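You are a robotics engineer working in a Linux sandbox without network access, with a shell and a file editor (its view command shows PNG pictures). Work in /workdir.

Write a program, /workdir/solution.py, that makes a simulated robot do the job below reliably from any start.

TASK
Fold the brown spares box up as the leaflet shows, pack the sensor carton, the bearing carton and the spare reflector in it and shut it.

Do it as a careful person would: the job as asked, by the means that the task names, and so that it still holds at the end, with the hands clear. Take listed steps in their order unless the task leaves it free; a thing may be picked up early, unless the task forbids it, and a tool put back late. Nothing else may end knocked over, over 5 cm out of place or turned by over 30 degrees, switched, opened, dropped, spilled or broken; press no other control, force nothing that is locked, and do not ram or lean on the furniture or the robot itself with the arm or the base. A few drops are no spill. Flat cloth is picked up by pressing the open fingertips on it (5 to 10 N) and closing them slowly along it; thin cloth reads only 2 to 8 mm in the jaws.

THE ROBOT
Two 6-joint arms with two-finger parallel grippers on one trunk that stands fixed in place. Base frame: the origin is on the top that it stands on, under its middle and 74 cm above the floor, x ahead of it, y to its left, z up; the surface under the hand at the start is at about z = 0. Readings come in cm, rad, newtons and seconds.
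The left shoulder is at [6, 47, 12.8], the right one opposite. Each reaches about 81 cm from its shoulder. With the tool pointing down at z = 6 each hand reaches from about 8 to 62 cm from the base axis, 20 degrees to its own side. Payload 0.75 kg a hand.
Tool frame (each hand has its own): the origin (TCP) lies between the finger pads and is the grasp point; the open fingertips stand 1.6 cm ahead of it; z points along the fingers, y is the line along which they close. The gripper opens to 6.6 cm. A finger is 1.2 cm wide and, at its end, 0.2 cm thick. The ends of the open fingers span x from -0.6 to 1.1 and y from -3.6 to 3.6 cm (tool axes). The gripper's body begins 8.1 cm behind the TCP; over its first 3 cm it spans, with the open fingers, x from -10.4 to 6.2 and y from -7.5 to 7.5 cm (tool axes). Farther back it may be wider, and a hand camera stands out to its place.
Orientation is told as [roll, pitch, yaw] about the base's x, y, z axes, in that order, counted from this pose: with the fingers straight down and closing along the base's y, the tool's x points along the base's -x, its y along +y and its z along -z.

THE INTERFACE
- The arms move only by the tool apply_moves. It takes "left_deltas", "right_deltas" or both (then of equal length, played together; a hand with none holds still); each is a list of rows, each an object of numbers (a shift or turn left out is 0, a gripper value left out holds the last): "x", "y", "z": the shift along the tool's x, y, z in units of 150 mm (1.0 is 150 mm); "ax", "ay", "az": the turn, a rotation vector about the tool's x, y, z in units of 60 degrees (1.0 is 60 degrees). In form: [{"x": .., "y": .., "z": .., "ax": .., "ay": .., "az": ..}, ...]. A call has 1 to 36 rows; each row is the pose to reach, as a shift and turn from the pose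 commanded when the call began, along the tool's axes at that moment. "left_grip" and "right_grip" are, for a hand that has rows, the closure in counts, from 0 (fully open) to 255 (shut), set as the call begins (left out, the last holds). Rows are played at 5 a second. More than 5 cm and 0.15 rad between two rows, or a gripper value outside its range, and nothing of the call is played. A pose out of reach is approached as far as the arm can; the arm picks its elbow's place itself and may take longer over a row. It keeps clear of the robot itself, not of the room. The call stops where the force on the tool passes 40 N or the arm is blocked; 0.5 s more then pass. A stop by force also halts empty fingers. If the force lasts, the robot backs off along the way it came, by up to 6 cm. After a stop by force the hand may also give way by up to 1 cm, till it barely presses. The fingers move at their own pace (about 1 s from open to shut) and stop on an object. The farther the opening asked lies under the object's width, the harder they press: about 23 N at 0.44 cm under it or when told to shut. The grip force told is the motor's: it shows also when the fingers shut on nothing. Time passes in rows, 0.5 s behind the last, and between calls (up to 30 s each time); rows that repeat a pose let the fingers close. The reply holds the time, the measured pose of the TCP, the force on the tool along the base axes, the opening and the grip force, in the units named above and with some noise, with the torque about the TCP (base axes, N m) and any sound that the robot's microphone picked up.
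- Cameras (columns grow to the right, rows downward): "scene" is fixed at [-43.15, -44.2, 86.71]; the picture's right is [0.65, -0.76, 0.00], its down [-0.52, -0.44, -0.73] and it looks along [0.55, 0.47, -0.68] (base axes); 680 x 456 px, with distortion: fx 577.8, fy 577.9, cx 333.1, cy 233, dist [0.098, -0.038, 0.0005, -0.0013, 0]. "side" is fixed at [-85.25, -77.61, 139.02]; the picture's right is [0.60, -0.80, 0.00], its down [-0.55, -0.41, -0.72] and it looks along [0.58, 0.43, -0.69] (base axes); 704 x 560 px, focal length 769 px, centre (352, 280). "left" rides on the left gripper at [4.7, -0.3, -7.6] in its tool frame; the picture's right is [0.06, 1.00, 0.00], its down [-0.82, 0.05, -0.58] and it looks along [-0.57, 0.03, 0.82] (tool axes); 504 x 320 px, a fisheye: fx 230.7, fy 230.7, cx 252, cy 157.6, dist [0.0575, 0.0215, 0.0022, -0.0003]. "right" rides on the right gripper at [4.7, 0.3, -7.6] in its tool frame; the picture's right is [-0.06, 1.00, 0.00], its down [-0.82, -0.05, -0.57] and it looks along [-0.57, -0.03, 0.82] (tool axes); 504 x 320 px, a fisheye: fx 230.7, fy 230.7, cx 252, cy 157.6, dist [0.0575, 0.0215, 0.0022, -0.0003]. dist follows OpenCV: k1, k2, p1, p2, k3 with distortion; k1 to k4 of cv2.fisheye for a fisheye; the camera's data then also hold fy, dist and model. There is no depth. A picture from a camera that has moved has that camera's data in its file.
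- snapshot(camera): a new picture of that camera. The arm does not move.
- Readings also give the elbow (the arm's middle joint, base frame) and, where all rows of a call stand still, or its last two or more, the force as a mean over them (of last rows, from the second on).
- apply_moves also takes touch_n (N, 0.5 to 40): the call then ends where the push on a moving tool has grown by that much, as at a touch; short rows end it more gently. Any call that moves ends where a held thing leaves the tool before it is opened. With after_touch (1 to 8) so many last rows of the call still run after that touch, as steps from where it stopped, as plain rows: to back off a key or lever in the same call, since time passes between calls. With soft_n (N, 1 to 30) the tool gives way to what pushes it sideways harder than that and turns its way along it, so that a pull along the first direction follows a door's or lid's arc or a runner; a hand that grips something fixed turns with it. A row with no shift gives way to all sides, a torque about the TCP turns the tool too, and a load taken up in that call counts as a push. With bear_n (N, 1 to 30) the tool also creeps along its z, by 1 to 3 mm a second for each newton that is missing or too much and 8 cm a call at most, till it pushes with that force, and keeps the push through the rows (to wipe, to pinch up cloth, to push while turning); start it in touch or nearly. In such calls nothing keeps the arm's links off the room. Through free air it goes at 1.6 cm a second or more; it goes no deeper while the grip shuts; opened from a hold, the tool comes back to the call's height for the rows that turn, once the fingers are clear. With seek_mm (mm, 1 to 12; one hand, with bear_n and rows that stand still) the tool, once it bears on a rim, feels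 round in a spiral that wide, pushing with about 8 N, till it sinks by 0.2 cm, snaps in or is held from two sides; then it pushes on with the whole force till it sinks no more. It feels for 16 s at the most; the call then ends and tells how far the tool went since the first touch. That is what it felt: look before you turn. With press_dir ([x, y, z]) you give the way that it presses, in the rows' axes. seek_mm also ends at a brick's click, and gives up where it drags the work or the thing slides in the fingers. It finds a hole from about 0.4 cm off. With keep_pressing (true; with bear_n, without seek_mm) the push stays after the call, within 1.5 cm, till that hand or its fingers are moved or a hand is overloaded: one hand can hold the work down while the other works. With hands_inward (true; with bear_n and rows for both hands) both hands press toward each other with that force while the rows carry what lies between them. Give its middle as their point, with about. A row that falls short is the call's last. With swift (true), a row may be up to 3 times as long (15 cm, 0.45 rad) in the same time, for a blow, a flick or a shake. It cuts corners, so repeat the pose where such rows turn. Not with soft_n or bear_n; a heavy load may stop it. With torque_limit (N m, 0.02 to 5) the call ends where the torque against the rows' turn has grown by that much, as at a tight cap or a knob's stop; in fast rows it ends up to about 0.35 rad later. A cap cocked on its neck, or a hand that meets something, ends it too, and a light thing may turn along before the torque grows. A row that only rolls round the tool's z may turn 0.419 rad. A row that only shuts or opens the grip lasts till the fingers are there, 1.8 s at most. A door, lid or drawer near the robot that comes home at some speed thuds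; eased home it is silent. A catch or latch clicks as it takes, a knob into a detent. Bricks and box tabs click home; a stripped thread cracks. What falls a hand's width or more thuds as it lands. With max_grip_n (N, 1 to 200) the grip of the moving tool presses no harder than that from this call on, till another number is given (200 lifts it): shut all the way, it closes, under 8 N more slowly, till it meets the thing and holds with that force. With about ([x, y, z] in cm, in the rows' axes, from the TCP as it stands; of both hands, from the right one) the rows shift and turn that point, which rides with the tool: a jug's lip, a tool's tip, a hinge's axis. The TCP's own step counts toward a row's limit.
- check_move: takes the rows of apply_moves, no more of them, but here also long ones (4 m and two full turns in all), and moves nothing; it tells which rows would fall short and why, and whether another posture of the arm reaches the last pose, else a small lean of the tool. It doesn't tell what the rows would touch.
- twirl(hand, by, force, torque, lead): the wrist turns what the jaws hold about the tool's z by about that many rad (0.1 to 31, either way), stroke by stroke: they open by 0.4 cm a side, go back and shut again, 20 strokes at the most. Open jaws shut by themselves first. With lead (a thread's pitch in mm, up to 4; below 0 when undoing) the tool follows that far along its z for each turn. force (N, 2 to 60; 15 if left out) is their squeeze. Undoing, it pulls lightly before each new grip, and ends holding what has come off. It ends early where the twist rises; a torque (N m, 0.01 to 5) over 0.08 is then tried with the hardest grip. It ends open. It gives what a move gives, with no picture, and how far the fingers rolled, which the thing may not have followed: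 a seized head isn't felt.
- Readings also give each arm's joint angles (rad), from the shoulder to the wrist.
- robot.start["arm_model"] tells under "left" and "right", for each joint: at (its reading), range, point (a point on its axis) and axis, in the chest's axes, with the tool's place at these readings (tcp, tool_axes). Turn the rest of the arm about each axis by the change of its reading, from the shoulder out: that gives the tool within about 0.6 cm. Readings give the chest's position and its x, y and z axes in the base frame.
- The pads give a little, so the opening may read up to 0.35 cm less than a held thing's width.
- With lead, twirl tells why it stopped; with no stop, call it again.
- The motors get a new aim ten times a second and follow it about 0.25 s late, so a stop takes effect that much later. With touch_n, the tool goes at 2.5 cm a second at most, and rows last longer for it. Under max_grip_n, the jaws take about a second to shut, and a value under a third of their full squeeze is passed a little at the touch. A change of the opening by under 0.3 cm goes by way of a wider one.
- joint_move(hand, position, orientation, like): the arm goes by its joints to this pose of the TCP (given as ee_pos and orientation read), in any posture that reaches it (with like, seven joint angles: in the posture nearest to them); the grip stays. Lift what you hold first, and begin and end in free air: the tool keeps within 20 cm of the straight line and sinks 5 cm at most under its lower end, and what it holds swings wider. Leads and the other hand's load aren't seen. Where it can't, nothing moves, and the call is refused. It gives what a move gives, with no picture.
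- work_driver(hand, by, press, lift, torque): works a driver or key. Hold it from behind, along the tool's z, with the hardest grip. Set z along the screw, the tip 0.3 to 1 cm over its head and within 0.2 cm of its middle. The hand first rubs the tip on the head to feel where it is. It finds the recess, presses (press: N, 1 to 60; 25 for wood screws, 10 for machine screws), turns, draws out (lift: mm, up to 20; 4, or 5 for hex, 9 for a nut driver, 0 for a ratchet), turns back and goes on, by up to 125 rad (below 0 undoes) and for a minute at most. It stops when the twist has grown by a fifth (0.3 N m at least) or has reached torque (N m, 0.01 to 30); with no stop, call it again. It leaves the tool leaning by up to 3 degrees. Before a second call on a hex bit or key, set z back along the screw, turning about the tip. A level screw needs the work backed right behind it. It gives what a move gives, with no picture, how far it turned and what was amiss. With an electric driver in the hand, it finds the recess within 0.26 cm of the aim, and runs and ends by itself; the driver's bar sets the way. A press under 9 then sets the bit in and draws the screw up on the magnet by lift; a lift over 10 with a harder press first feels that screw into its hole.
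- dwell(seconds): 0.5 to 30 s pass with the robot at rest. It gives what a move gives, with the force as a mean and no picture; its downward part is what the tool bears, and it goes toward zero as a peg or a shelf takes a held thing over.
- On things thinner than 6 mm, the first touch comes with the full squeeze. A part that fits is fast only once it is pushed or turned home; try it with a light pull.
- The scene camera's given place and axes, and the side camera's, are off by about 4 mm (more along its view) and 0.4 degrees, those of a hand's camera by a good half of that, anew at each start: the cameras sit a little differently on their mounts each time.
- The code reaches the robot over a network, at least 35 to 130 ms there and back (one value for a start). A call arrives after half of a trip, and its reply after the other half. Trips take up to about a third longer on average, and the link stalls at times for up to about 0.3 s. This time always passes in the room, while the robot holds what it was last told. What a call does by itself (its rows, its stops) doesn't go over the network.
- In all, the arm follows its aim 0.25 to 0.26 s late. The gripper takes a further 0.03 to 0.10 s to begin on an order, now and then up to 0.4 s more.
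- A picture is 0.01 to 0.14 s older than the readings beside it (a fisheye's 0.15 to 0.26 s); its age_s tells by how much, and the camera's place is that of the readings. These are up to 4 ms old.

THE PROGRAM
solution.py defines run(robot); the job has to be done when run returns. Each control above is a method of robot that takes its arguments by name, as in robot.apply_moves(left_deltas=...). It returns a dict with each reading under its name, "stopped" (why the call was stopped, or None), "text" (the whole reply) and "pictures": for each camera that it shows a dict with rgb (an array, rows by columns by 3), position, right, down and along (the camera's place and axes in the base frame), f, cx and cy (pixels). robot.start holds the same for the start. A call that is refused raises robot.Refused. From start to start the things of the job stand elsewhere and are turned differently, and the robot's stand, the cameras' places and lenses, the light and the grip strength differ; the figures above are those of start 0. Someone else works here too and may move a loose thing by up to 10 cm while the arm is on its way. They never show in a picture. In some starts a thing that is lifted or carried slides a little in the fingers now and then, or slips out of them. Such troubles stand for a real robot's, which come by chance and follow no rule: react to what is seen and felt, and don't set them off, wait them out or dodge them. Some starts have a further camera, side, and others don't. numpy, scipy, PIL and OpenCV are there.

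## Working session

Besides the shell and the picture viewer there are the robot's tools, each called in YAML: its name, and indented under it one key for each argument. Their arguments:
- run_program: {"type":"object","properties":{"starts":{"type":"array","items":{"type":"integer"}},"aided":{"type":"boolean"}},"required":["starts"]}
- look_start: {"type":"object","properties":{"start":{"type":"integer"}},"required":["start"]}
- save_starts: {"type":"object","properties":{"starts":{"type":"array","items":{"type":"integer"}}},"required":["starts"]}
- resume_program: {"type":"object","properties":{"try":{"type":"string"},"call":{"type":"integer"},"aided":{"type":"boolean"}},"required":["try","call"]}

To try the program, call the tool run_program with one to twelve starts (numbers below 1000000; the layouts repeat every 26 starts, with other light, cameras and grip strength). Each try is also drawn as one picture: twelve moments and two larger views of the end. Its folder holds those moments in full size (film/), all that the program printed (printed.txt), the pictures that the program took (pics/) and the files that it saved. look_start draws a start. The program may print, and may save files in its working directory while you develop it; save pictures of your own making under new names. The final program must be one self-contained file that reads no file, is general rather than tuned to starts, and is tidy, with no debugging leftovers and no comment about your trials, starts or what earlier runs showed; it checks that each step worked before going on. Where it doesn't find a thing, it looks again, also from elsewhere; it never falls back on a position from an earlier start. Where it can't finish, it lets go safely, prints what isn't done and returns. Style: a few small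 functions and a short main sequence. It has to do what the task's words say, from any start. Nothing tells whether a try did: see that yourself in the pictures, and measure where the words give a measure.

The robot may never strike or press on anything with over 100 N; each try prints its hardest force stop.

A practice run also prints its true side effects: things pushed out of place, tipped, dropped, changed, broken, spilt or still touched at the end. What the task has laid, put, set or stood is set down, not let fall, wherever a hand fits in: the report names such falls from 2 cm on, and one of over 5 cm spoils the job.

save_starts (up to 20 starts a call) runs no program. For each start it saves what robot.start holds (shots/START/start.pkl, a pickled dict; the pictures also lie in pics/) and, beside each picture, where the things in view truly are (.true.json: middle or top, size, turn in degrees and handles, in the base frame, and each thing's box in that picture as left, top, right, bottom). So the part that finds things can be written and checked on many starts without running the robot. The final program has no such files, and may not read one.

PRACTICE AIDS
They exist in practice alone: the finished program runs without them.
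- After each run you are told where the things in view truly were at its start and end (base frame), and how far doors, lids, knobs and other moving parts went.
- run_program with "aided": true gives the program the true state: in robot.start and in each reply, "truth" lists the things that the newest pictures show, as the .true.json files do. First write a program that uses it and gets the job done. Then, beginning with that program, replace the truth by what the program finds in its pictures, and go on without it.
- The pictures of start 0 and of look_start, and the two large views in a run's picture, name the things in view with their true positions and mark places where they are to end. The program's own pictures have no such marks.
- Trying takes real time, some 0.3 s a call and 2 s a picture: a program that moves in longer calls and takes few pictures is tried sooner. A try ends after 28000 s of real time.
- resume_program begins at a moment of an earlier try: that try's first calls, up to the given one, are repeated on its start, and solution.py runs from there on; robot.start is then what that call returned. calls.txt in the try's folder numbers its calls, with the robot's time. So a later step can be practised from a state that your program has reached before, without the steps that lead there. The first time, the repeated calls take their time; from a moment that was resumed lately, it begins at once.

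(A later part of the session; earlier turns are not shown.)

run_program:
  starts: [125,5013]
  aided: true

```text
start 125: the program ran to its end; ended at 9 s after 4 calls; force stops 0; side effects: none; picture: runs/088_start125/film.png
truly, at the start (base frame, cm): brown spares box middle [16.1, -13.6, 0.2], turned -178.0 degrees; sensor carton middle [9.9, 24.0, 1.5], turned 81.0 degrees; brown spares box inside top [16.1, -13.8, 0.3], turned -178.0 degrees; bearing carton middle [17.8, 22.4, 1.4], turned 81.0 degrees; spare reflector middle [25.6, 20.8, 1.3], turned 74.0 degrees; leaflet middle [49.9, -12.4, 13.3], turned -94.0 degrees; brown spares box left front ear middle [26.7, -2.4, 0.2], turned to -0.0 degrees (shut 90.0, open 0.0); brown spares box left side middle [27.1, -13.2, 0.2], turned to 0.0 degrees (shut 90.0, open 0.0); orange wiper middle [35.2, 45.7, 1.9], its own corners [[25.3, 43.6, 2.6], [26.5, 51.3, 0.1], [45.1, 55.6, 0.1], [32.3, 41.2, 1.0]], 28% lying open; brown spares box front wall middle [15.6, -3.1, 0.2], turned to -0.0 degrees (shut 90.0, open 0.0); brown spares box wall top middle [15.5, -0.3, 0.2], turned to -0.0 degrees (shut 90.0, open 0.0); brown spares box inner wall middle [15.4, 2.4, 0.2], turned to 0.0 degrees (shut 90.0, open 0.0); brown spares box left back ear middle [27.5, -23.7, 0.2], turned to 0.0 degrees (shut 90.0, open 0.0); blue t-shirt middle [57.2, 47.6, 4.6], its own corners (two of the hem, then the upper outer ends) [[47.3, 51.9, 0.2], [50.5, 50.0, 0.1], [47.5, 43.6, 3.1], [47.5, 45.1, 0.4]], the middle of its top edge [63.0, 45.4, 7.9], 13% lying open; spares tray middle [17.8, 22.4, 0.7], turned 78.0 degrees; brown spares box back wall middle [16.5, -24.2, 0.2], turned to -0.0 degrees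 (shut 90.0, open 0.0)
truly, at the end (base frame, cm): brown spares box middle [16.1, -13.6, 0.2], turned -178.0 degrees; sensor carton middle [9.9, 24.0, 1.5], turned 81.0 degrees; brown spares box inside top [16.1, -13.8, 0.3], turned -178.0 degrees; bearing carton middle [17.8, 22.4, 1.4], turned 81.0 degrees; spare reflector middle [25.6, 20.8, 1.3], turned 74.0 degrees; orange wiper middle [35.2, 45.7, 1.9], its own corners [[25.3, 43.6, 2.6], [26.5, 51.3, 0.1], [45.1, 55.6, 0.1], [32.3, 41.2, 1.0]], 28% lying open; brown spares box left lid wing middle [26.9, -34.1, 0.2], turned to 0.0 degrees (shut 90.0, open 0.0); brown spares box lid flap middle [17.3, -43.8, 0.2], turned to 0.0 degrees (shut 90.0, open 0.0); brown spares box lid middle [16.9, -34.2, 0.2], turned to 0.0 degrees (shut 90.0, open 0.0); brown spares box left back ear middle [27.5, -23.7, 0.2], turned to 0.0 degrees (shut 90.0, open 0.0); brown spares box back wall middle [16.5, -24.2, 0.2], turned to -0.0 degrees (shut 90.0, open 0.0); blue t-shirt middle [57.2, 47.6, 4.6], its own corners (two of the hem, then the upper outer ends) [[47.3, 51.9, 0.2], [50.5, 50.0, 0.1], [47.5, 43.6, 3.1], [47.5, 45.1, 0.4]], the middle of its top edge [63.0, 45.4, 7.9], 13% lying open; brown spares box right lid wing middle [6.9, -34.9, 0.2], turned to 0.0 degrees (shut 90.0, open 0.0); spares tray middle [17.8, 22.4, 0.7], turned 78.0 degrees; brown spares box right back ear middle [5.4, -24.6, 0.2], turned to 0.0 degrees (shut 90.0, open 0.0); brown spares box left side middle [27.1, -13.2, 0.2], turned to 0.0 degrees (shut 90.0, open 0.0)
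truly, parts that move: brown spares box left front ear turns from 90 (shut) to 0 (open) degrees: -0 at the start, -0 to -0 on the way, -0 at the end; brown spares box left side turns from 90 (shut) to 0 (open) degrees: 0 at the start, 0 to 0 on the way, 0 at the end; brown spares box front wall turns from 90 (shut) to 0 (open) degrees: -0 at the start, -0 to -0 on the way, -0 at the end; brown spares box wall top turns from 90 (shut) to 0 (open) degrees: -0 at the start, -0 to -0 on the way, -0 at the end; brown spares box inner wall turns from 90 (shut) to 0 (open) degrees: 0 at the start, 0 to 0 on the way, 0 at the end; brown spares box left back ear turns from 90 (shut) to 0 (open) degrees: 0 at the start, 0 to 0 on the way, 0 at the end; brown spares box back wall turns from 90 (shut) to 0 (open) degrees: -0 at the start, -0 to -0 on the way, -0 at the end; brown spares box left lid wing turns from 90 (shut) to 0 (open) degrees: 0 at the start, 0 to 0 on the way, 0 at the end

start 5013: the program ran to its end; ended at 10 s after 5 calls; force stops 0; side effects: none; picture: runs/088_start5013/film.png
truly, at the start (base frame, cm): brown spares box middle [16.1, -13.6, 0.2], turned -178.0 degrees; sensor carton middle [9.9, 24.0, 1.5], turned 81.0 degrees; brown spares box inside top [16.1, -13.8, 0.3], turned -178.0 degrees; bearing carton middle [17.8, 22.4, 1.4], turned 81.0 degrees; spare reflector middle [25.6, 20.8, 1.3], turned 74.0 degrees; leaflet middle [49.9, -12.4, 13.3], turned -94.0 degrees; brown spares box left front ear middle [26.7, -2.4, 0.2], turned to -0.0 degrees (shut 90.0, open 0.0); brown spares box left side middle [27.1, -13.2, 0.2], turned to 0.0 degrees (shut 90.0, open 0.0); orange wiper middle [35.2, 45.7, 1.9], its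 own corners [[25.3, 43.6, 2.6], [26.5, 51.3, 0.1], [45.1, 55.6, 0.1], [32.3, 41.2, 1.0]], 28% lying open; brown spares box front wall middle [15.6, -3.1, 0.2], turned to -0.0 degrees (shut 90.0, open 0.0); brown spares box wall top middle [15.5, -0.3, 0.2], turned to -0.0 degrees (shut 90.0, open 0.0); brown spares box inner wall middle [15.4, 2.4, 0.2], turned to 0.0 degrees (shut 90.0, open 0.0); brown spares box left back ear middle [27.5, -23.7, 0.2], turned to 0.0 degrees (shut 90.0, open 0.0); blue t-shirt middle [57.2, 47.6, 4.6], its own corners (two of the hem, then the upper outer ends) [[47.3, 51.9, 0.2], [50.5, 50.0, 0.1], [47.5, 43.6, 3.1], [47.5, 45.1, 0.4]], the middle of its top edge [63.0, 45.4, 7.9], 13% lying open; spares tray middle [17.8, 22.4, 0.7], turned 78.0 degrees; brown spares box back wall middle [16.5, -24.2, 0.2], turned to -0.0 degrees (shut 90.0, open 0.0)
truly, at the end (base frame, cm): brown spares box middle [16.1, -13.6, 0.2], turned -178.0 degrees; sensor carton middle [9.9, 24.0, 1.5], turned 81.0 degrees; brown spares box inside top [16.1, -13.8, 0.3], turned -178.0 degrees; bearing carton middle [17.8, 22.4, 1.4], turned 81.0 degrees; spare reflector middle [25.6, 20.8, 1.3], turned 74.0 degrees; orange wiper middle [35.2, 45.7, 1.9], its own corners [[25.3, 43.6, 2.6], [26.5, 51.3, 0.1], [45.1, 55.6, 0.1], [32.3, 41.2, 1.0]], 28% lying open; brown spares box left lid wing middle [26.9, -34.1, 0.2], turned to 0.0 degrees (shut 90.0, open 0.0); brown spares box lid flap middle [17.3, -43.8, 0.2], turned to 0.0 degrees (shut 90.0, open 0.0); brown spares box lid middle [16.9, -34.2, 0.2], turned to 0.0 degrees (shut 90.0, open 0.0); brown spares box left back ear middle [27.5, -23.7, 0.2], turned to 0.0 degrees (shut 90.0, open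 0.0); blue t-shirt middle [57.2, 47.6, 4.6], its own corners (two of the hem, then the upper outer ends) [[47.3, 51.9, 0.2], [50.5, 50.0, 0.1], [47.5, 43.6, 3.1], [47.5, 45.1, 0.4]], the middle of its top edge [63.0, 45.4, 7.9], 13% lying open; brown spares box back wall middle [16.5, -24.2, 0.2], turned to -0.0 degrees (shut 90.0, open 0.0); brown spares box right lid wing middle [6.9, -34.9, 0.2], turned to 0.0 degrees (shut 90.0, open 0.0); spares tray middle [17.8, 22.4, 0.7], turned 78.0 degrees; brown spares box right back ear middle [5.4, -24.6, 0.2], turned to 0.0 degrees (shut 90.0, open 0.0); brown spares box left side middle [27.1, -13.2, 0.2], turned to 0.0 degrees (shut 90.0, open 0.0)
truly, parts that move: brown spares box left front ear turns from 90 (shut) to 0 (open) degrees: -0 at the start, -0 to -0 on the way, -0 at the end; brown spares box left side turns from 90 (shut) to 0 (open) degrees: 0 at the start, 0 to 0 on the way, 0 at the end; brown spares box front wall turns from 90 (shut) to 0 (open) degrees: -0 at the start, -0 to -0 on the way, -0 at the end; brown spares box wall top turns from 90 (shut) to 0 (open) degrees: -0 at the start, -0 to -0 on the way, -0 at the end; brown spares box inner wall turns from 90 (shut) to 0 (open) degrees: 0 at the start, 0 to 0 on the way, 0 at the end; brown spares box left back ear turns from 90 (shut) to 0 (open) degrees: 0 at the start, 0 to 0 on the way, 0 at the end; brown spares box back wall turns from 90 (shut) to 0 (open) degrees: -0 at the start, -0 to -0 on the way, -0 at the end; brown spares box right side turns from 90 (shut) to 0 (open) degrees: 0 at the start, 0 to 0 on the way, 0 at the end
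```

```bash
cd /workdir && cat runs/088_start*/log.txt | cut -c1-170
```

```text
# 0 0 clear_hands [] 05:28:26
  1 park:219 l 31.8,45.0,21.9 e-0.2,-0.0,-0.1 F2,-0,0 w6.60/0 box 16.1,-13.6,2.0 sen(9.9,24.0,1.5,81.0,0) bea(17.8,22.4,1.4,81.0,0) spa(25.6,20.8,1.3,74.0,0) lea(49.9,-12
   J [0.998, 0.915, 0.0, 0.192, 0.0, 2.063, 0.988] [35.08, -1.89, 19.91] [20.79, -24.0, 26.4]
  2 bend_elbow:212 r 35.8,-0.3,15.1 e1.1,1.6,-3.6 F0,-0,1 w6.60/0
!! 2 bend_elbow:212 right hand out of reach, approached as far as the arm can: row 2 (row 2: the arm is stretched; short by 0.7 cm and 0.0 rad)
   J [0.997, 0.967, 0.0, 0.204, 0.0, 1.979, 0.988] [36.15, -0.33, 16.65] [21.19, -23.42, 24.91]
  3 park:219 r 34.3,-2.7,19.1 e-0.0,0.0,-0.9 F4,4,1 w6.60/0
   J [0.998, 0.764, 0.0, 0.457, -0.002, 1.946, 0.99] [34.6, -2.69, 20.66] [19.6, -25.9, 30.28]
  4 park:219 r 26.9,-39.8,23.5 e-0.1,0.2,-0.5 F1,1,2 w6.60/0
   J [0.332, -0.433, 0.0, 1.918, -0.002, 1.676, -0.019] [27.15, -39.77, 25.12] [-0.82, -49.29, 42.51]
# 1 4 calibrate [{'right': [(array([ 05:28:35
# 0 0 clear_hands [] 05:28:26
  1 park:219 l 42.1,27.7,19.9 e0.0,-0.0,-0.1 F0,-0,-2 w6.59/0 box 16.1,-13.6,2.0 sen(9.9,24.0,1.5,81.0,0) bea(17.8,22.4,1.4,81.0,0) spa(25.6,20.8,1.3,74.0,0) lea(49.9,-12
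   J [0.997, 0.874, 0.0, 0.26, 0.003, 2.03, 0.988] [35.02, -1.98, 20.2] [20.59, -24.51, 27.49]
  2 park:219 l 32.0,45.0,21.8 e-0.0,-0.0,-0.2 F1,-1,1 w6.59/0
   J [0.997, 0.874, 0.0, 0.265, 0.003, 2.028, 0.988] [35.03, -1.98, 20.09] [20.59, -24.51, 27.49]
  3 bend_elbow:212 r 33.4,-4.0,12.5 e-1.3,-2.0,-6.1 F2,4,0 w6.59/0
   J [0.997, 0.597, 0.0, 0.979, 0.003, 1.597, 0.99] [33.71, -3.99, 14.11] [17.79, -28.71, 34.31]
  4 park:219 r 33.3,-4.2,20.3 e-0.1,-0.2,0.3 F-2,-4,-2 w6.59/0
   J [0.998, 0.639, 0.0, 0.646, 0.0, 1.887, 0.988] [33.57, -4.25, 21.9] [18.31, -28.01, 33.39]
  5 park:219 r 26.8,-40.4,24.0 e-0.2,-0.4,-0.0 F1,1,1 w6.59/0
   J [0.305, -0.456, 0.0, 1.922, -0.002, 1.672, -0.045] [27.06, -40.41, 25.56] [-1.52, -49.41, 42.41]
# 1 5 calibrate [{'right': [(array([ 05:28:38
```

```bash
cd /workdir && ./mk 15 084_start112 13
```

```text
resume at call 249
```

resume_program:
  try: "runs/084_start112"
  call: 249
  aided: true

```text
start 112: the program ran to its end; ended at 781 s after 54 calls; force stops 0; side effects: none; picture: runs/089_start112/film.png
truly, at the start (base frame, cm): brown spares box middle [11.2, -17.6, 0.2], turned 148.0 degrees; sensor carton middle [27.6, 16.2, 1.5], turned -84.0 degrees; brown spares box inside top [11.2, -17.7, 0.3], turned 148.0 degrees; bearing carton middle [19.6, 15.7, 1.4], turned -84.0 degrees; spare reflector middle [11.6, 15.2, 1.3], turned -91.0 degrees; leaflet middle [46.9, -22.8, 13.3], turned -96.0 degrees; brown spares box left front ear middle [26.3, -14.3, 0.2], turned to -0.0 degrees (shut 90.0, open 0.0); orange wiper middle [35.2, 35.7, 1.9], its own corners [[25.3, 33.6, 2.6], [26.5, 41.3, 0.1], [45.1, 45.6, 0.1], [32.3, 31.2, 1.0]], 28% lying open; brown spares box inner wall middle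 [19.7, -4.0, 0.2], turned to 0.0 degrees (shut 90.0, open 0.0); brown spares box wall top middle [18.3, -6.3, 0.2], turned to -0.0 degrees (shut 90.0, open 0.0); brown spares box left side middle [20.6, -23.4, 0.2], turned to -0.0 degrees (shut 90.0, open 0.0); brown spares box front wall middle [16.8, -8.6, 0.2], turned to -0.0 degrees (shut 90.0, open 0.0); spares tray middle [19.6, 15.7, 0.7], turned -87.0 degrees; blue t-shirt middle [57.2, 37.6, 4.6], its own corners (two of the hem, then the upper outer ends) [[47.3, 41.9, 0.2], [50.5, 40.0, 0.1], [47.5, 33.6, 3.1], [47.5, 35.1, 0.4]], the middle of its top edge [63.0, 35.4, 7.9], 13% lying open; brown spares box left back ear middle [15.1, -32.4, 0.2], turned to 0.0 degrees (shut 90.0, open 0.0); brown spares box right front ear middle [7.5, -2.6, 0.2], turned to -0.0 degrees (shut 90.0, open 0.0)
truly, at the end (base frame, cm): brown spares box middle [17.1, -12.6, 0.2], turned 180.0 degrees; sensor carton middle [27.6, 16.2, 1.5], turned -84.0 degrees; brown spares box inside top [17.1, -12.8, 0.3], turned 180.0 degrees; bearing carton middle [19.6, 15.7, 1.4], turned -84.0 degrees; spare reflector middle [11.6, 15.2, 1.3], turned -91.0 degrees; brown spares box wall top middle [17.1, -4.7, 5.0], turned to 80.7 degrees (shut 90.0, open 0.0); brown spares box inner wall middle [17.1, -5.1, 2.7], turned to 98.4 degrees (shut 90.0, open 0.0); brown spares box front wall middle [17.1, -4.4, 2.6], turned to 89.5 degrees (shut 90.0, open 0.0); brown spares box left front ear middle [22.9, -4.7, 2.6], turned to 89.6 degrees (shut 90.0, open 0.0); brown spares box right front ear middle [11.4, -4.7, 2.6], turned to 89.6 degrees (shut 90.0, open 0.0); brown spares box left side middle [25.8, -12.6, 2.6], turned to 88.8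 degrees (shut 90.0, open 0.0); brown spares box right side middle [8.4, -12.6, 2.6], turned to 88.8 degrees (shut 90.0, open 0.0); brown spares box left back ear middle [23.1, -20.6, 2.6], turned to 86.9 degrees (shut 90.0, open 0.0); brown spares box right back ear middle [11.1, -20.6, 2.6], turned to 86.6 degrees (shut 90.0, open 0.0); brown spares box back wall middle [17.1, -23.2, 0.2], turned to -0.0 degrees (shut 90.0, open 0.0); brown spares box lid middle [17.1, -33.2, 0.2], turned to 0.0 degrees (shut 90.0, open 0.0)
truly, parts that move: brown spares box left front ear turns from 90 (shut) to 0 (open) degrees: -0 at the start, -1.1 to 146 on the way, 89.6 at the end; brown spares box inner wall turns from 90 (shut) to 0 (open) degrees: 0 at the start, 0 to 108.5 on the way, 98.4 at the end; brown spares box wall top turns from 90 (shut) to 0 (open) degrees: -0 at the start, -0.4 to 98.1 on the way, 80.7 at the end; brown spares box left side turns from 90 (shut) to 0 (open) degrees: -0 at the start, -0 to 132.3 on the way, 88.8 at the end; brown spares box front wall turns from 90 (shut) to 0 (open) degrees: -0 at the start, -2.1 to 90.6 on the way, 89.5 at the end; brown spares box left back ear turns from 90 (shut) to 0 (open) degrees: 0 at the start, 0 to 147.4 on the way, 86.9 at the end; brown spares box right front ear turns from 90 (shut) to 0 (open) degrees: -0 at the start, -1.1 to 149.3 on the way, 89.6 at the end; brown spares box back wall turns from 90 (shut) to 0 (open) degrees: -0 at the start, -1.5 to 0.5 on the way, -0 at the end
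```

```bash
cd /workdir; cat runs/089_start112/log.txt | cut -c1-150; echo; grep -A40 '^# 13' runs/084_start112/log.txt | tail -22 | cut -c1-150
```

```text
# 13 249 roll_front [] 05:46:32
  250 roll_front:863 r -0.2,-11.9,12.0 e-0.2,0.1,0.0 F0,1,1 w6.58/0 box 17.7,-12.6,0.0 sen(27.6,16.2,1.5,-84.0,0) bea(19.6,15.7,1.4,-84.0,0) spa(11.6,
  251 view:567 l 0.5,20.0,16.3 e0.5,0.0,0.3 F1,3,-1 w6.61/0
  252 view:568 l 0.5,20.0,16.3 e0.5,0.0,0.3 F-1,3,-0 w6.61/0
V 254 ok 331 1.0 [ 17.6 -12.7   0.3] [-0.1 -0.1  0.3] FW=27/27
  255 roll_front:866 l -0.1,24.1,13.8 e-0.1,0.1,-0.2 F1,-2,1 w0.00/19 tra(19.6,15.7,0.7,-87.0,0)
  256 hold_side:841 r 8.8,-2.4,1.9 e-0.2,0.1,0.1 F0,-0,1 w5.00/0
  257 hold_side:842 r 8.4,-2.3,1.8 e-0.3,0.2,0.0 F2,2,3 w0.32/26 box 17.4,-12.8,2.0 FE+=89 S+=92
  258 hold_side:843 r 8.3,-2.4,1.7 e-0.4,0.1,-0.1 F2,3,14 w0.32/26
  259 roll_front:868 l 0.1,18.3,2.3 e0.1,0.3,-0.1 F-1,3,1 w0.00/19
  260 roll_front:869 l 0.0,14.4,6.7 e0.0,-0.1,0.3 F-1,7,3 w0.00/19 IW=5 WT=6 FW=45
  261 roll_front:870 l -0.1,16.3,5.6 e-0.1,-0.1,0.3 F0,-1,-1 w5.18/0 FW=49
  262 roll_front:871 l 0.2,10.8,7.3 e0.2,0.1,-0.0 F0,4,0 w5.18/0 FW=82
  263 roll_front:872 l -0.1,6.6,4.7 e-0.1,-0.1,-0.4 F-0,3,5 w5.21/0 IW=16 WT=61 FW=91 FE-=102 S-=83
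  264 roll_front:872 l 0.0,6.5,3.8 e0.0,0.1,-0.5 F1,4,7 w5.25/1 IW=26 WT=67 S-=86
  265 leave_side:848 r 8.0,-2.8,1.2 e-0.7,-0.3,-0.6 F1,0,-1 w4.03/0 WT=69
  266 leave_side:849 r 7.1,-5.9,8.8 e-0.3,0.1,-0.1 F0,0,-1 w4.03/0
  267 hold_side:841 r -9.1,-2.4,2.0 e-0.2,0.1,0.2 F-1,-1,1 w5.00/0 WT=71 S+=88
  268 hold_side:842 r -8.9,-2.4,2.1 e-0.3,0.1,0.3 F-3,-2,3 w0.42/26 IW=23 WT=74 FE-=90 S-=92
  269 hold_side:843 r -8.9,-2.3,2.0 e-0.3,0.2,0.2 F-2,-3,18 w0.38/26
  270 roll_front:875 r -8.9,-2.3,2.0 e-0.3,0.2,0.2 F-2,-4,17 w0.38/26
  271 leave_side:848 r -8.9,-2.6,1.5 e-0.2,-0.1,-0.3 F-0,-0,-2 w3.99/0 S-=89
  272 leave_side:849 r -7.5,-5.8,8.9 e-0.1,0.2,0.1 F-1,-1,-1 w3.99/0
  273 roll_front:877 r -0.0,-14.7,15.0 e-0.0,0.3,-0.0 F-0,-1,-2 w3.99/0
  274 roll_front:878 l -0.3,6.9,4.4 e-0.3,0.2,-0.9 F1,2,3 w5.21/1 box 17.3,-12.5,2.0 IW=21 WT=80
  275 roll_front:881 l -0.3,7.1,3.3 e-0.3,0.4,-1.1 F-0,0,5 w4.83/0 IW=24 WT=93
  276 roll_front:881 l -0.3,6.9,2.5 e-0.3,0.3,-1.0 F0,-2,6 w3.92/0 box 17.3,-12.0,2.0 IW=29 WT=98
  277 roll_front:881 l -0.4,7.3,2.2 e-0.4,0.3,-0.6 F1,-6,3 w3.18/1 IW=40
  278 roll_front:881 l -0.5,7.6,2.0 e-0.5,0.1,-0.4 F1,-6,4 w2.27/2 IW=56
  279 roll_front:882 l -0.4,7.6,2.0 e-0.4,-0.1,1.1 F-1,2,10 w1.96/26 IW=60
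  280 roll_front:884 l -0.4,7.7,2.0 e-0.4,-0.1,1.1 F-0,2,9 w1.89/24 box 17.1,-12.3,0.0 IW=62 FW=89
  281 roll_front:884 l -0.3,7.7,2.0 e-0.3,-0.1,1.2 F-0,2,8 w1.85/23 IW=66 WT=94
  282 roll_front:884 l -0.3,7.7,2.0 e-0.3,-0.1,1.2 F-0,3,9 w1.82/21 IW=69 WT=92
  283 roll_front:884 l -0.3,7.7,2.0 e-0.3,-0.1,1.2 F-1,2,10 w1.78/21 IW=72 WT=90
  284 roll_front:884 l -0.3,7.7,2.0 e-0.3,-0.1,1.2 F-1,2,10 w1.71/20 IW=75 WT=88
  285 roll_front:884 l -0.3,7.7,2.0 e-0.3,-0.1,1.2 F-1,3,10 w1.68/19 IW=78 WT=86
  286 roll_front:884 l -0.3,7.7,2.0 e-0.3,-0.1,1.2 F-1,3,10 w1.65/18 IW=80 WT=84
  287 roll_front:884 l -0.3,7.7,2.0 e-0.3,-0.0,1.2 F-0,3,9 w1.61/17 IW=83
  288 roll_front:884 l -0.3,7.7,2.0 e-0.3,-0.0,1.2 F-1,2,11 w1.50/26 IW=86 WT=80
  289 roll_front:884 l -0.3,7.7,2.1 e-0.3,-0.0,1.2 F-1,3,11 w1.44/26 IW=91 WT=77
  290 roll_front:884 l -0.3,7.7,2.1 e-0.3,-0.0,1.2 F-0,4,10 w1.29/26 IW=96 WT=75
  291 roll_front:884 l -0.3,7.8,2.1 e-0.3,0.0,1.2 F-1,3,11 w1.19/26 IW=101 WT=72
  292 roll_front:884 l -0.3,7.8,2.0 e-0.3,0.1,1.2 F-1,3,10 w0.94/20 IW=108 WT=70
  293 roll_front:884 l -0.2,7.8,2.0 e-0.2,0.1,1.1 F0,2,10 w0.88/18 box 17.1,-12.6,0.0 WT=73
  294 roll_front:887 l -0.2,7.8,2.0 e-0.2,0.0,1.1 F0,2,10 w0.88/18 IW=107
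  295 roll_front:889 l -0.2,7.9,8.7 e-0.2,0.0,-0.3 F-0,0,-1 w6.58/0 IW=104 WT=74
# 14 295 latch_front [] 05:55:05
  296 view:567 l -0.2,8.0,15.6 e-0.2,0.1,-0.4 F-1,5,-1 w6.58/0
  297 view:567 l -0.3,12.1,15.8 e-0.3,0.1,-0.2 F2,-4,-0 w6.58/0
  298 view:568 l -0.3,12.1,15.8 e-0.3,0.1,-0.2 F1,-4,1 w6.58/0
V 300 ok 288 1.0 [ 17.1 -12.8   0.2] [-0.  -0.2  0.2] WT=80/74 IW=100/104
  301 latch_front:899 l 0.2,7.4,7.0 e0.2,-0.2,0.0 F0,3,-0 w0.00/20
  302 latch_front:902 l 0.2,7.6,5.1 e0.2,0.0,0.0 F0,2,10 w0.00/21 FE+=90 IW=98 WT=81 FW=90
!! 302 latch_front:902 heard: click, click
  303 latch_front:903 l -0.0,7.8,10.2 e-0.0,-0.2,0.2 F1,0,-1 w0.00/20
# 15 303 fold_back [] 05:55:24

  269 hold_side:832 r -9.0,-2.3,2.1 e-0.3,0.2,0.3 F-2,-3,17 w0.38/26
  270 roll_front:864 r -9.0,-2.3,2.1 e-0.3,0.2,0.3 F-2,-2,16 w0.38/27
  271 leave_side:837 r -8.8,-2.6,1.4 e-0.2,-0.1,-0.4 F-1,-0,-1 w3.99/0 S-=88
  272 leave_side:838 r -7.5,-5.8,9.0 e-0.1,0.2,0.1 F-0,0,-2 w3.99/0 WT=74
  273 roll_front:866 r -0.0,-14.7,15.0 e-0.0,0.3,-0.0 F-0,0,-2 w3.99/0
  274 roll_front:867 l -0.2,6.9,4.4 e-0.2,0.2,-1.0 F-1,2,3 w5.21/1 IW=21 WT=80
  275 roll_front:870 l -0.2,7.1,3.2 e-0.2,0.4,-1.0 F0,1,5 w4.90/0 box 17.3,-12.3,2.0 IW=24 WT=94
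  276 roll_front:870 l -0.2,7.1,1.9 e-0.2,0.5,-1.3 F1,-1,5 w4.55/15 box 17.2,-11.8,1.0 t=7 IW=36 WT=87 FW=87 BW=-2 LID=-2
  277 roll_front:870 l -0.3,7.7,0.5 e-0.3,0.8,-1.8 F-0,-5,-0 w3.39/12 box 17.0,-11.6,0.0 IW=66 WT=78
  278 roll_front:870 l -0.5,8.0,0.4 e-0.5,0.6,-1.3 F2,-4,-0 w2.90/24 IW=97 WT=53
  279 roll_front:871 l -0.3,8.3,0.4 e-0.3,0.5,-0.5 F-0,-1,3 w2.80/22 box 17.1,-11.3,0.0 t=5 IW=101 WT=49
  280 roll_front:873 l -0.3,8.3,0.4 e-0.3,0.6,-0.4 F0,0,-0 w2.66/24 IW=110 WT=42
  281 roll_front:873 l -0.3,8.3,0.5 e-0.3,0.5,-0.4 F0,-1,0 w2.62/22
  282 roll_front:873 l -0.3,8.3,0.5 e-0.3,0.5,-0.4 F-0,1,0 w2.59/22 IW=111
  283 roll_front:873 l -0.3,8.3,0.5 e-0.3,0.5,-0.4 F-1,1,-0 w2.55/21
  284 roll_front:873 l -0.2,8.2,0.5 e-0.2,0.4,-0.4 F0,-2,1 w2.45/23 IW=118 WT=36 FW=89
  285 roll_front:873 l -0.3,8.2,0.5 e-0.3,0.5,-0.4 F0,-1,0 w2.42/22
  286 roll_front:873 l -0.3,8.2,0.5 e-0.3,0.5,-0.4 F-1,-1,-1 w2.38/22 IW=121
  287 roll_front:873 l -0.3,8.3,0.5 e-0.3,0.6,-0.4 F0,-0,-0 w2.10/26 IW=125
  288 roll_front:873 l -0.3,8.3,0.5 e-0.3,0.6,-0.4 F0,0,1 w2.06/24 IW=128 WT=32
  289 roll_front:873 l -0.3,8.3,0.5 e-0.3,0.6,-0.3 F-0,1,0 w2.06/24
  290 roll_front:873 l -0.3,8.3,0.5 e-0.3,0.5,-0.3 F-0,0,1 w2.03/23 FW=90
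```

```bash
cd /workdir && ./mk 99; cp -r src dev/src_090
```

```text
(no output)
```

run_program:
  starts: [130,131,132,133,140,141,142,144,146,147,148,149]
  aided: true

```text
start 130: the program ran to its end; ended at 1249 s after 589 calls; force stops 0; side effects: none; picture: runs/090_start130/film.png
truly, at the start (base frame, cm): brown spares box middle [19.5, -9.6, 0.2], turned -175.0 degrees; sensor carton middle [10.7, 32.7, 1.5], turned -14.0 degrees; brown spares box inside top [19.5, -9.7, 0.3], turned -175.0 degrees; bearing carton middle [8.3, 25.0, 1.4], turned -14.0 degrees; spare reflector middle [5.9, 17.4, 1.3], turned -21.0 degrees; brown spares box lid flap middle [22.2, -39.7, 0.2], turned to 0.0 degrees (shut 90.0, open 0.0); brown spares box left lid wing middle [31.4, -29.5, 0.2], turned to 0.0 degrees (shut 90.0, open 0.0); brown spares box lid middle [21.3, -30.1, 0.2], turned to 0.0 degrees (shut 90.0, open 0.0); orange wiper middle [35.2, 45.7, 1.9], its own corners [[25.3, 43.6, 2.6], [26.5, 51.3, 0.1], [45.1, 55.6, 0.1], [32.3, 41.2, 1.0]], 28% lying open; brown spares box left back ear middle [31.4, -19.0, 0.2], turned to 0.0 degrees (shut 90.0, open 0.0); brown spares box right lid wing middle [11.4, -31.3, 0.2], turned to 0.0 degrees (shut 90.0, open 0.0); brown spares box back wall middle [20.4, -20.1, 0.2], turned to -0.0 degrees (shut 90.0, open 0.0); spares tray middle [8.3, 25.0, 0.7], turned -17.0 degrees; blue t-shirt middle [57.2, 47.6, 4.6], its own corners (two of the hem, then the upper outer ends) [[47.3, 51.9, 0.2], [50.5, 50.0, 0.1], [47.5, 43.6, 3.1], [47.5, 45.1, 0.4]], the middle of its top edge [63.0, 45.4, 7.9], 13% lying open; brown spares box left side middle [30.5, -8.6, 0.2], turned to 0.0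 degrees (shut 90.0, open 0.0); leaflet middle [48.7, -5.2, 13.3], turned -106.0 degrees
truly, at the end (base frame, cm): brown spares box middle [18.8, -5.3, 0.2], turned -179.0 degrees; sensor carton middle [16.0, -8.7, 1.4], turned 2.0 degrees; brown spares box inside top [18.8, -5.5, 0.3], turned -179.0 degrees; bearing carton middle [23.4, -5.2, 1.3], turned 1.0 degrees; spare reflector middle [16.2, -3.0, 1.2], turned 3.0 degrees; orange wiper middle [35.2, 45.7, 1.9], its own corners [[25.3, 43.6, 2.6], [26.5, 51.3, 0.1], [45.1, 55.6, 0.1], [32.3, 41.2, 1.0]], 28% lying open; blue t-shirt middle [57.2, 47.6, 4.6], its own corners (two of the hem, then the upper outer ends) [[47.3, 51.9, 0.2], [50.5, 50.0, 0.1], [47.5, 43.6, 3.1], [47.5, 45.1, 0.4]], the middle of its top edge [63.0, 45.4, 7.9], 13% lying open; brown spares box left back ear middle [24.9, -13.0, 2.6], turned to 89.5 degrees (shut 90.0, open 0.0); brown spares box back wall middle [19.0, -13.6, 2.6], turned to 87.5 degrees (shut 90.0, open 0.0); brown spares box right back ear middle [13.0, -13.3, 2.6], turned to 89.5 degrees (shut 90.0, open 0.0); spares tray middle [8.3, 25.0, 0.7], turned -17.0 degrees; brown spares box lid middle [18.8, -6.0, 4.6], turned to 94.9 degrees (shut 90.0, open 0.0); brown spares box left lid wing middle [26.9, -5.6, 2.8], turned to 91.6 degrees (shut 90.0, open 0.0); brown spares box left side middle [27.4, -5.1, 2.6], turned to 89.6 degrees (shut 90.0, open 0.0); leaflet middle [48.7, -5.2, 13.3], turned -106.0 degrees; brown spares box right lid wing middle [10.5, -6.0, 2.8], turned to 88.3 degrees (shut 90.0, open 0.0)
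truly, parts that move: brown spares box lid flap turns from 90 (shut) to 0 (open) degrees: 0 at the start, -19.2 to 134.8 on the way, 84.9 at the end; brown spares box left lid wing turns from 90 (shut) to 0 (open) degrees: 0 at the start, 0 to 154.9 on the way, 91.6 at the end; brown spares box lid turns from 90 (shut) to 0 (open) degrees: 0 at the start, -1.2 to 94.9 on the way, 94.9 at the end; brown spares box left back ear turns from 90 (shut) to 0 (open) degrees: 0 at the start, 0 to 147.7 on the way, 89.5 at the end; brown spares box right lid wing turns from 90 (shut) to 0 (open) degrees: 0 at the start, 0 to 148.7 on the way, 88.3 at the end; brown spares box back wall turns from 90 (shut) to 0 (open) degrees: -0 at the start, -3.1 to 90.5 on the way, 87.5 at the end; brown spares box left side turns from 90 (shut) to 0 (open) degrees: 0 at the start, 0 to 132.5 on the way, 89.6 at the end; brown spares box right back ear turns from 90 (shut) to 0 (open) degrees: 0 at the start, 0 to 150 on the way, 89.5 at the end

start 131: the program ran to its end; ended at 1412 s after 683 calls; force stops 0; side effects: none; picture: runs/090_start131/film.png
truly, at the start (base frame, cm): brown spares box middle [10.5, -16.2, 0.2], turned 169.0 degrees; sensor carton middle [5.9, 30.7, 1.5], turned 2.0 degrees; brown spares box inside top [10.4, -16.3, 0.3], turned 169.0 degrees; bearing carton middle [5.8, 22.7, 1.4], turned 2.0 degrees; spare reflector middle [5.7, 14.7, 1.3], turned -5.0 degrees; orange wiper middle [30.2, 40.7, 1.9], its own corners [[20.3, 38.6, 2.6], [21.5, 46.3, 0.1], [40.1, 50.6, 0.1], [27.3, 36.2, 1.0]], 28% lying open; blue t-shirt middle [52.2, 42.6, 4.6], its own corners (two of the hem, then the upper outer ends) [[42.3, 46.9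, 0.2], [45.5, 45.0, 0.1], [42.5, 38.6, 3.1], [42.5, 40.1, 0.4]], the middle of its top edge [58.0, 40.4, 7.9], 13% lying open; brown spares box left lid wing middle [16.4, -38.6, 0.2], turned to 0.0 degrees (shut 90.0, open 0.0); brown spares box left back ear middle [19.4, -28.6, 0.2], turned to 0.0 degrees (shut 90.0, open 0.0); brown spares box left side middle [21.3, -18.2, 0.2], turned to 0.0 degrees (shut 90.0, open 0.0); brown spares box lid middle [6.6, -36.4, 0.2], turned to 0.0 degrees (shut 90.0, open 0.0); leaflet middle [43.3, -7.2, 13.3], turned -98.0 degrees; brown spares box back wall middle [8.5, -26.6, 0.2], turned to -0.0 degrees (shut 90.0, open 0.0); spares tray middle [5.8, 22.7, 0.7], turned -1.0 degrees
truly, at the end (base frame, cm): brown spares box middle [18.9, -5.7, 0.2], turned -180.0 degrees; sensor carton middle [15.8, -8.7, 1.4], turned 0.0 degrees; brown spares box inside top [18.9, -5.9, 0.3], turned -180.0 degrees; bearing carton middle [23.3, -6.0, 1.3], turned 0.0 degrees; spare reflector middle [16.2, -3.2, 1.2], turned -1.0 degrees; orange wiper middle [30.2, 40.7, 1.9], its own corners [[20.3, 38.6, 2.6], [21.5, 46.3, 0.1], [40.1, 50.6, 0.1], [27.3, 36.2, 1.0]], 28% lying open; blue t-shirt middle [52.2, 42.6, 4.6], its own corners (two of the hem, then the upper outer ends) [[42.3, 46.9, 0.2], [45.5, 45.0, 0.1], [42.5, 38.6, 3.1], [42.5, 40.1, 0.4]], the middle of its top edge [58.0, 40.4, 7.9], 13% lying open; brown spares box left back ear middle [24.9, -13.6, 2.6], turned to 89.7 degrees (shut 90.0, open 0.0); brown spares box back wall middle [18.9, -14.0, 2.6], turned to 87.5 degrees (shut 90.0, open 0.0); leaflet middle [43.8, -7.2, 13.3], turned -98.0 degrees; brown spares box lid middle [18.9, -6.4, 4.6], turned to 94.8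 degrees (shut 90.0, open 0.0); brown spares box left lid wing middle [27.1, -6.2, 2.8], turned to 91.4 degrees (shut 90.0, open 0.0); brown spares box left side middle [27.6, -5.7, 2.6], turned to 89.7 degrees (shut 90.0, open 0.0); spares tray middle [5.8, 22.7, 0.7], turned -1.0 degrees; brown spares box right lid wing middle [10.8, -6.2, 2.8], turned to 92.0 degrees (shut 90.0, open 0.0); brown spares box right side middle [10.3, -5.7, 2.6], turned to 89.7 degrees (shut 90.0, open 0.0)
truly, parts that move: brown spares box left lid wing turns from 90 (shut) to 0 (open) degrees: 0 at the start, 0 to 154.5 on the way, 91.4 at the end; brown spares box left back ear turns from 90 (shut) to 0 (open) degrees: 0 at the start, 0 to 150.8 on the way, 89.7 at the end; brown spares box left side turns from 90 (shut) to 0 (open) degrees: 0 at the start, 0 to 131.5 on the way, 89.7 at the end; brown spares box lid turns from 90 (shut) to 0 (open) degrees: 0 at the start, -2.7 to 94.9 on the way, 94.8 at the end; brown spares box back wall turns from 90 (shut) to 0 (open) degrees: -0 at the start, -3.8 to 90.5 on the way, 87.5 at the end; brown spares box right lid wing turns from 90 (shut) to 0 (open) degrees: 0 at the start, 0 to 157.3 on the way, 92 at the end; brown spares box left front ear turns from 90 (shut) to 0 (open) degrees: -0 at the start, -1.3 to 147.8 on the way, 89.6 at the end; brown spares box right back ear turns from 90 (shut) to 0 (open) degrees: 0 at the start, -0.1 to 149.2 on the way, 89.7 at the end

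start 132: the program ran to its end; ended at 1245 s after 580 calls; force stops 0; side effects: none; picture: runs/090_start132/film.png
truly, at the start (base frame, cm): brown spares box middle [19.4, -12.6, 0.2], turned -166.0 degrees; sensor carton middle [8.8, 20.6, 1.5], turned 100.0 degrees; brown spares box inside top [19.5, -12.8, 0.3], turned -166.0 degrees; bearing carton middle [16.7, 21.6, 1.4], turned 100.0 degrees; spare reflector middle [24.7, 22.6, 1.3], turned 93.0 degrees; leaflet middle [47.3, -12.3, 13.3], turned -83.0 degrees; brown spares box left side middle [30.2, -9.9, 0.2], turned to 0.0 degrees (shut 90.0, open 0.0); brown spares box left front ear middle [27.5, 0.5, 0.2], turned to -0.0 degrees (shut 90.0, open 0.0); brown spares box left back ear middle [32.7, -20.2, 0.2], turned to 0.0 degrees (shut 90.0, open 0.0); brown spares box front wall middle [16.9, -2.4, 0.2], turned to -0.0 degrees (shut 90.0, open 0.0); brown spares box back wall middle [22.0, -22.9, 0.2], turned to -0.0 degrees (shut 90.0, open 0.0); brown spares box wall top middle [16.2, 0.3, 0.2], turned to -0.0 degrees (shut 90.0, open 0.0); brown spares box inner wall middle [15.5, 2.9, 0.2], turned to 0.0 degrees (shut 90.0, open 0.0); brown spares box left lid wing middle [34.3, -30.5, 0.2], turned to 0.0 degrees (shut 90.0, open 0.0); orange wiper middle [35.2, 45.7, 1.9], its own corners [[25.3, 43.6, 2.6], [26.5, 51.3, 0.1], [45.1, 55.6, 0.1], [32.3, 41.2, 1.0]], 28% lying open; spares tray middle [16.7, 21.6, 0.7], turned 97.0 degrees
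truly, at the end (base frame, cm): brown spares box middle [18.7, -5.5, 0.2], turned -179.0 degrees; sensor carton middle [16.3, -8.4, 1.4], turned -179.0 degrees; brown spares box inside top [18.7, -5.6, 0.3], turned -179.0 degrees; bearing carton middle [22.9, -5.7, 1.3], turned 90.0 degrees; spare reflector middle [15.6, -3.3, 1.2], turned -180.0 degrees; orange wiper middle [35.2, 45.7, 1.9], its own corners [[25.3, 43.6, 2.6], [26.5, 51.3, 0.1], [45.1, 55.6, 0.1], [32.3, 41.2, 1.0]], 28% lying open; blue t-shirt middle [57.2, 47.6, 4.6], its own corners (two of the hem, then the upper outer ends) [[47.3, 51.9, 0.2], [50.5, 50.0, 0.1], [47.5, 43.6, 3.1], [47.5, 45.1, 0.4]], the middle of its top edge [63.0, 45.4, 7.9], 13% lying open; brown spares box left back ear middle [24.8, -13.2, 2.6], turned to 89.7 degrees (shut 90.0, open 0.0); brown spares box back wall middle [18.8, -13.7, 2.6], turned to 87.5 degrees (shut 90.0, open 0.0); spares tray middle [16.7, 21.6, 0.7], turned 97.0 degrees; leaflet middle [47.3, -12.3, 13.3], turned -83.0 degrees; brown spares box right back ear middle [12.9, -13.4, 2.6], turned to 89.8 degrees (shut 90.0, open 0.0); brown spares box lid middle [18.7, -6.2, 4.6], turned to 94.7 degrees (shut 90.0, open 0.0); brown spares box left lid wing middle [27.0, -5.8, 2.8], turned to 87.8 degrees (shut 90.0, open 0.0); brown spares box left side middle [27.4, -5.3, 2.6], turned to 89.6 degrees (shut 90.0, open 0.0); brown spares box right lid wing middle [10.4, -6.1, 2.8], turned to 87.8 degrees (shut 90.0, open 0.0)
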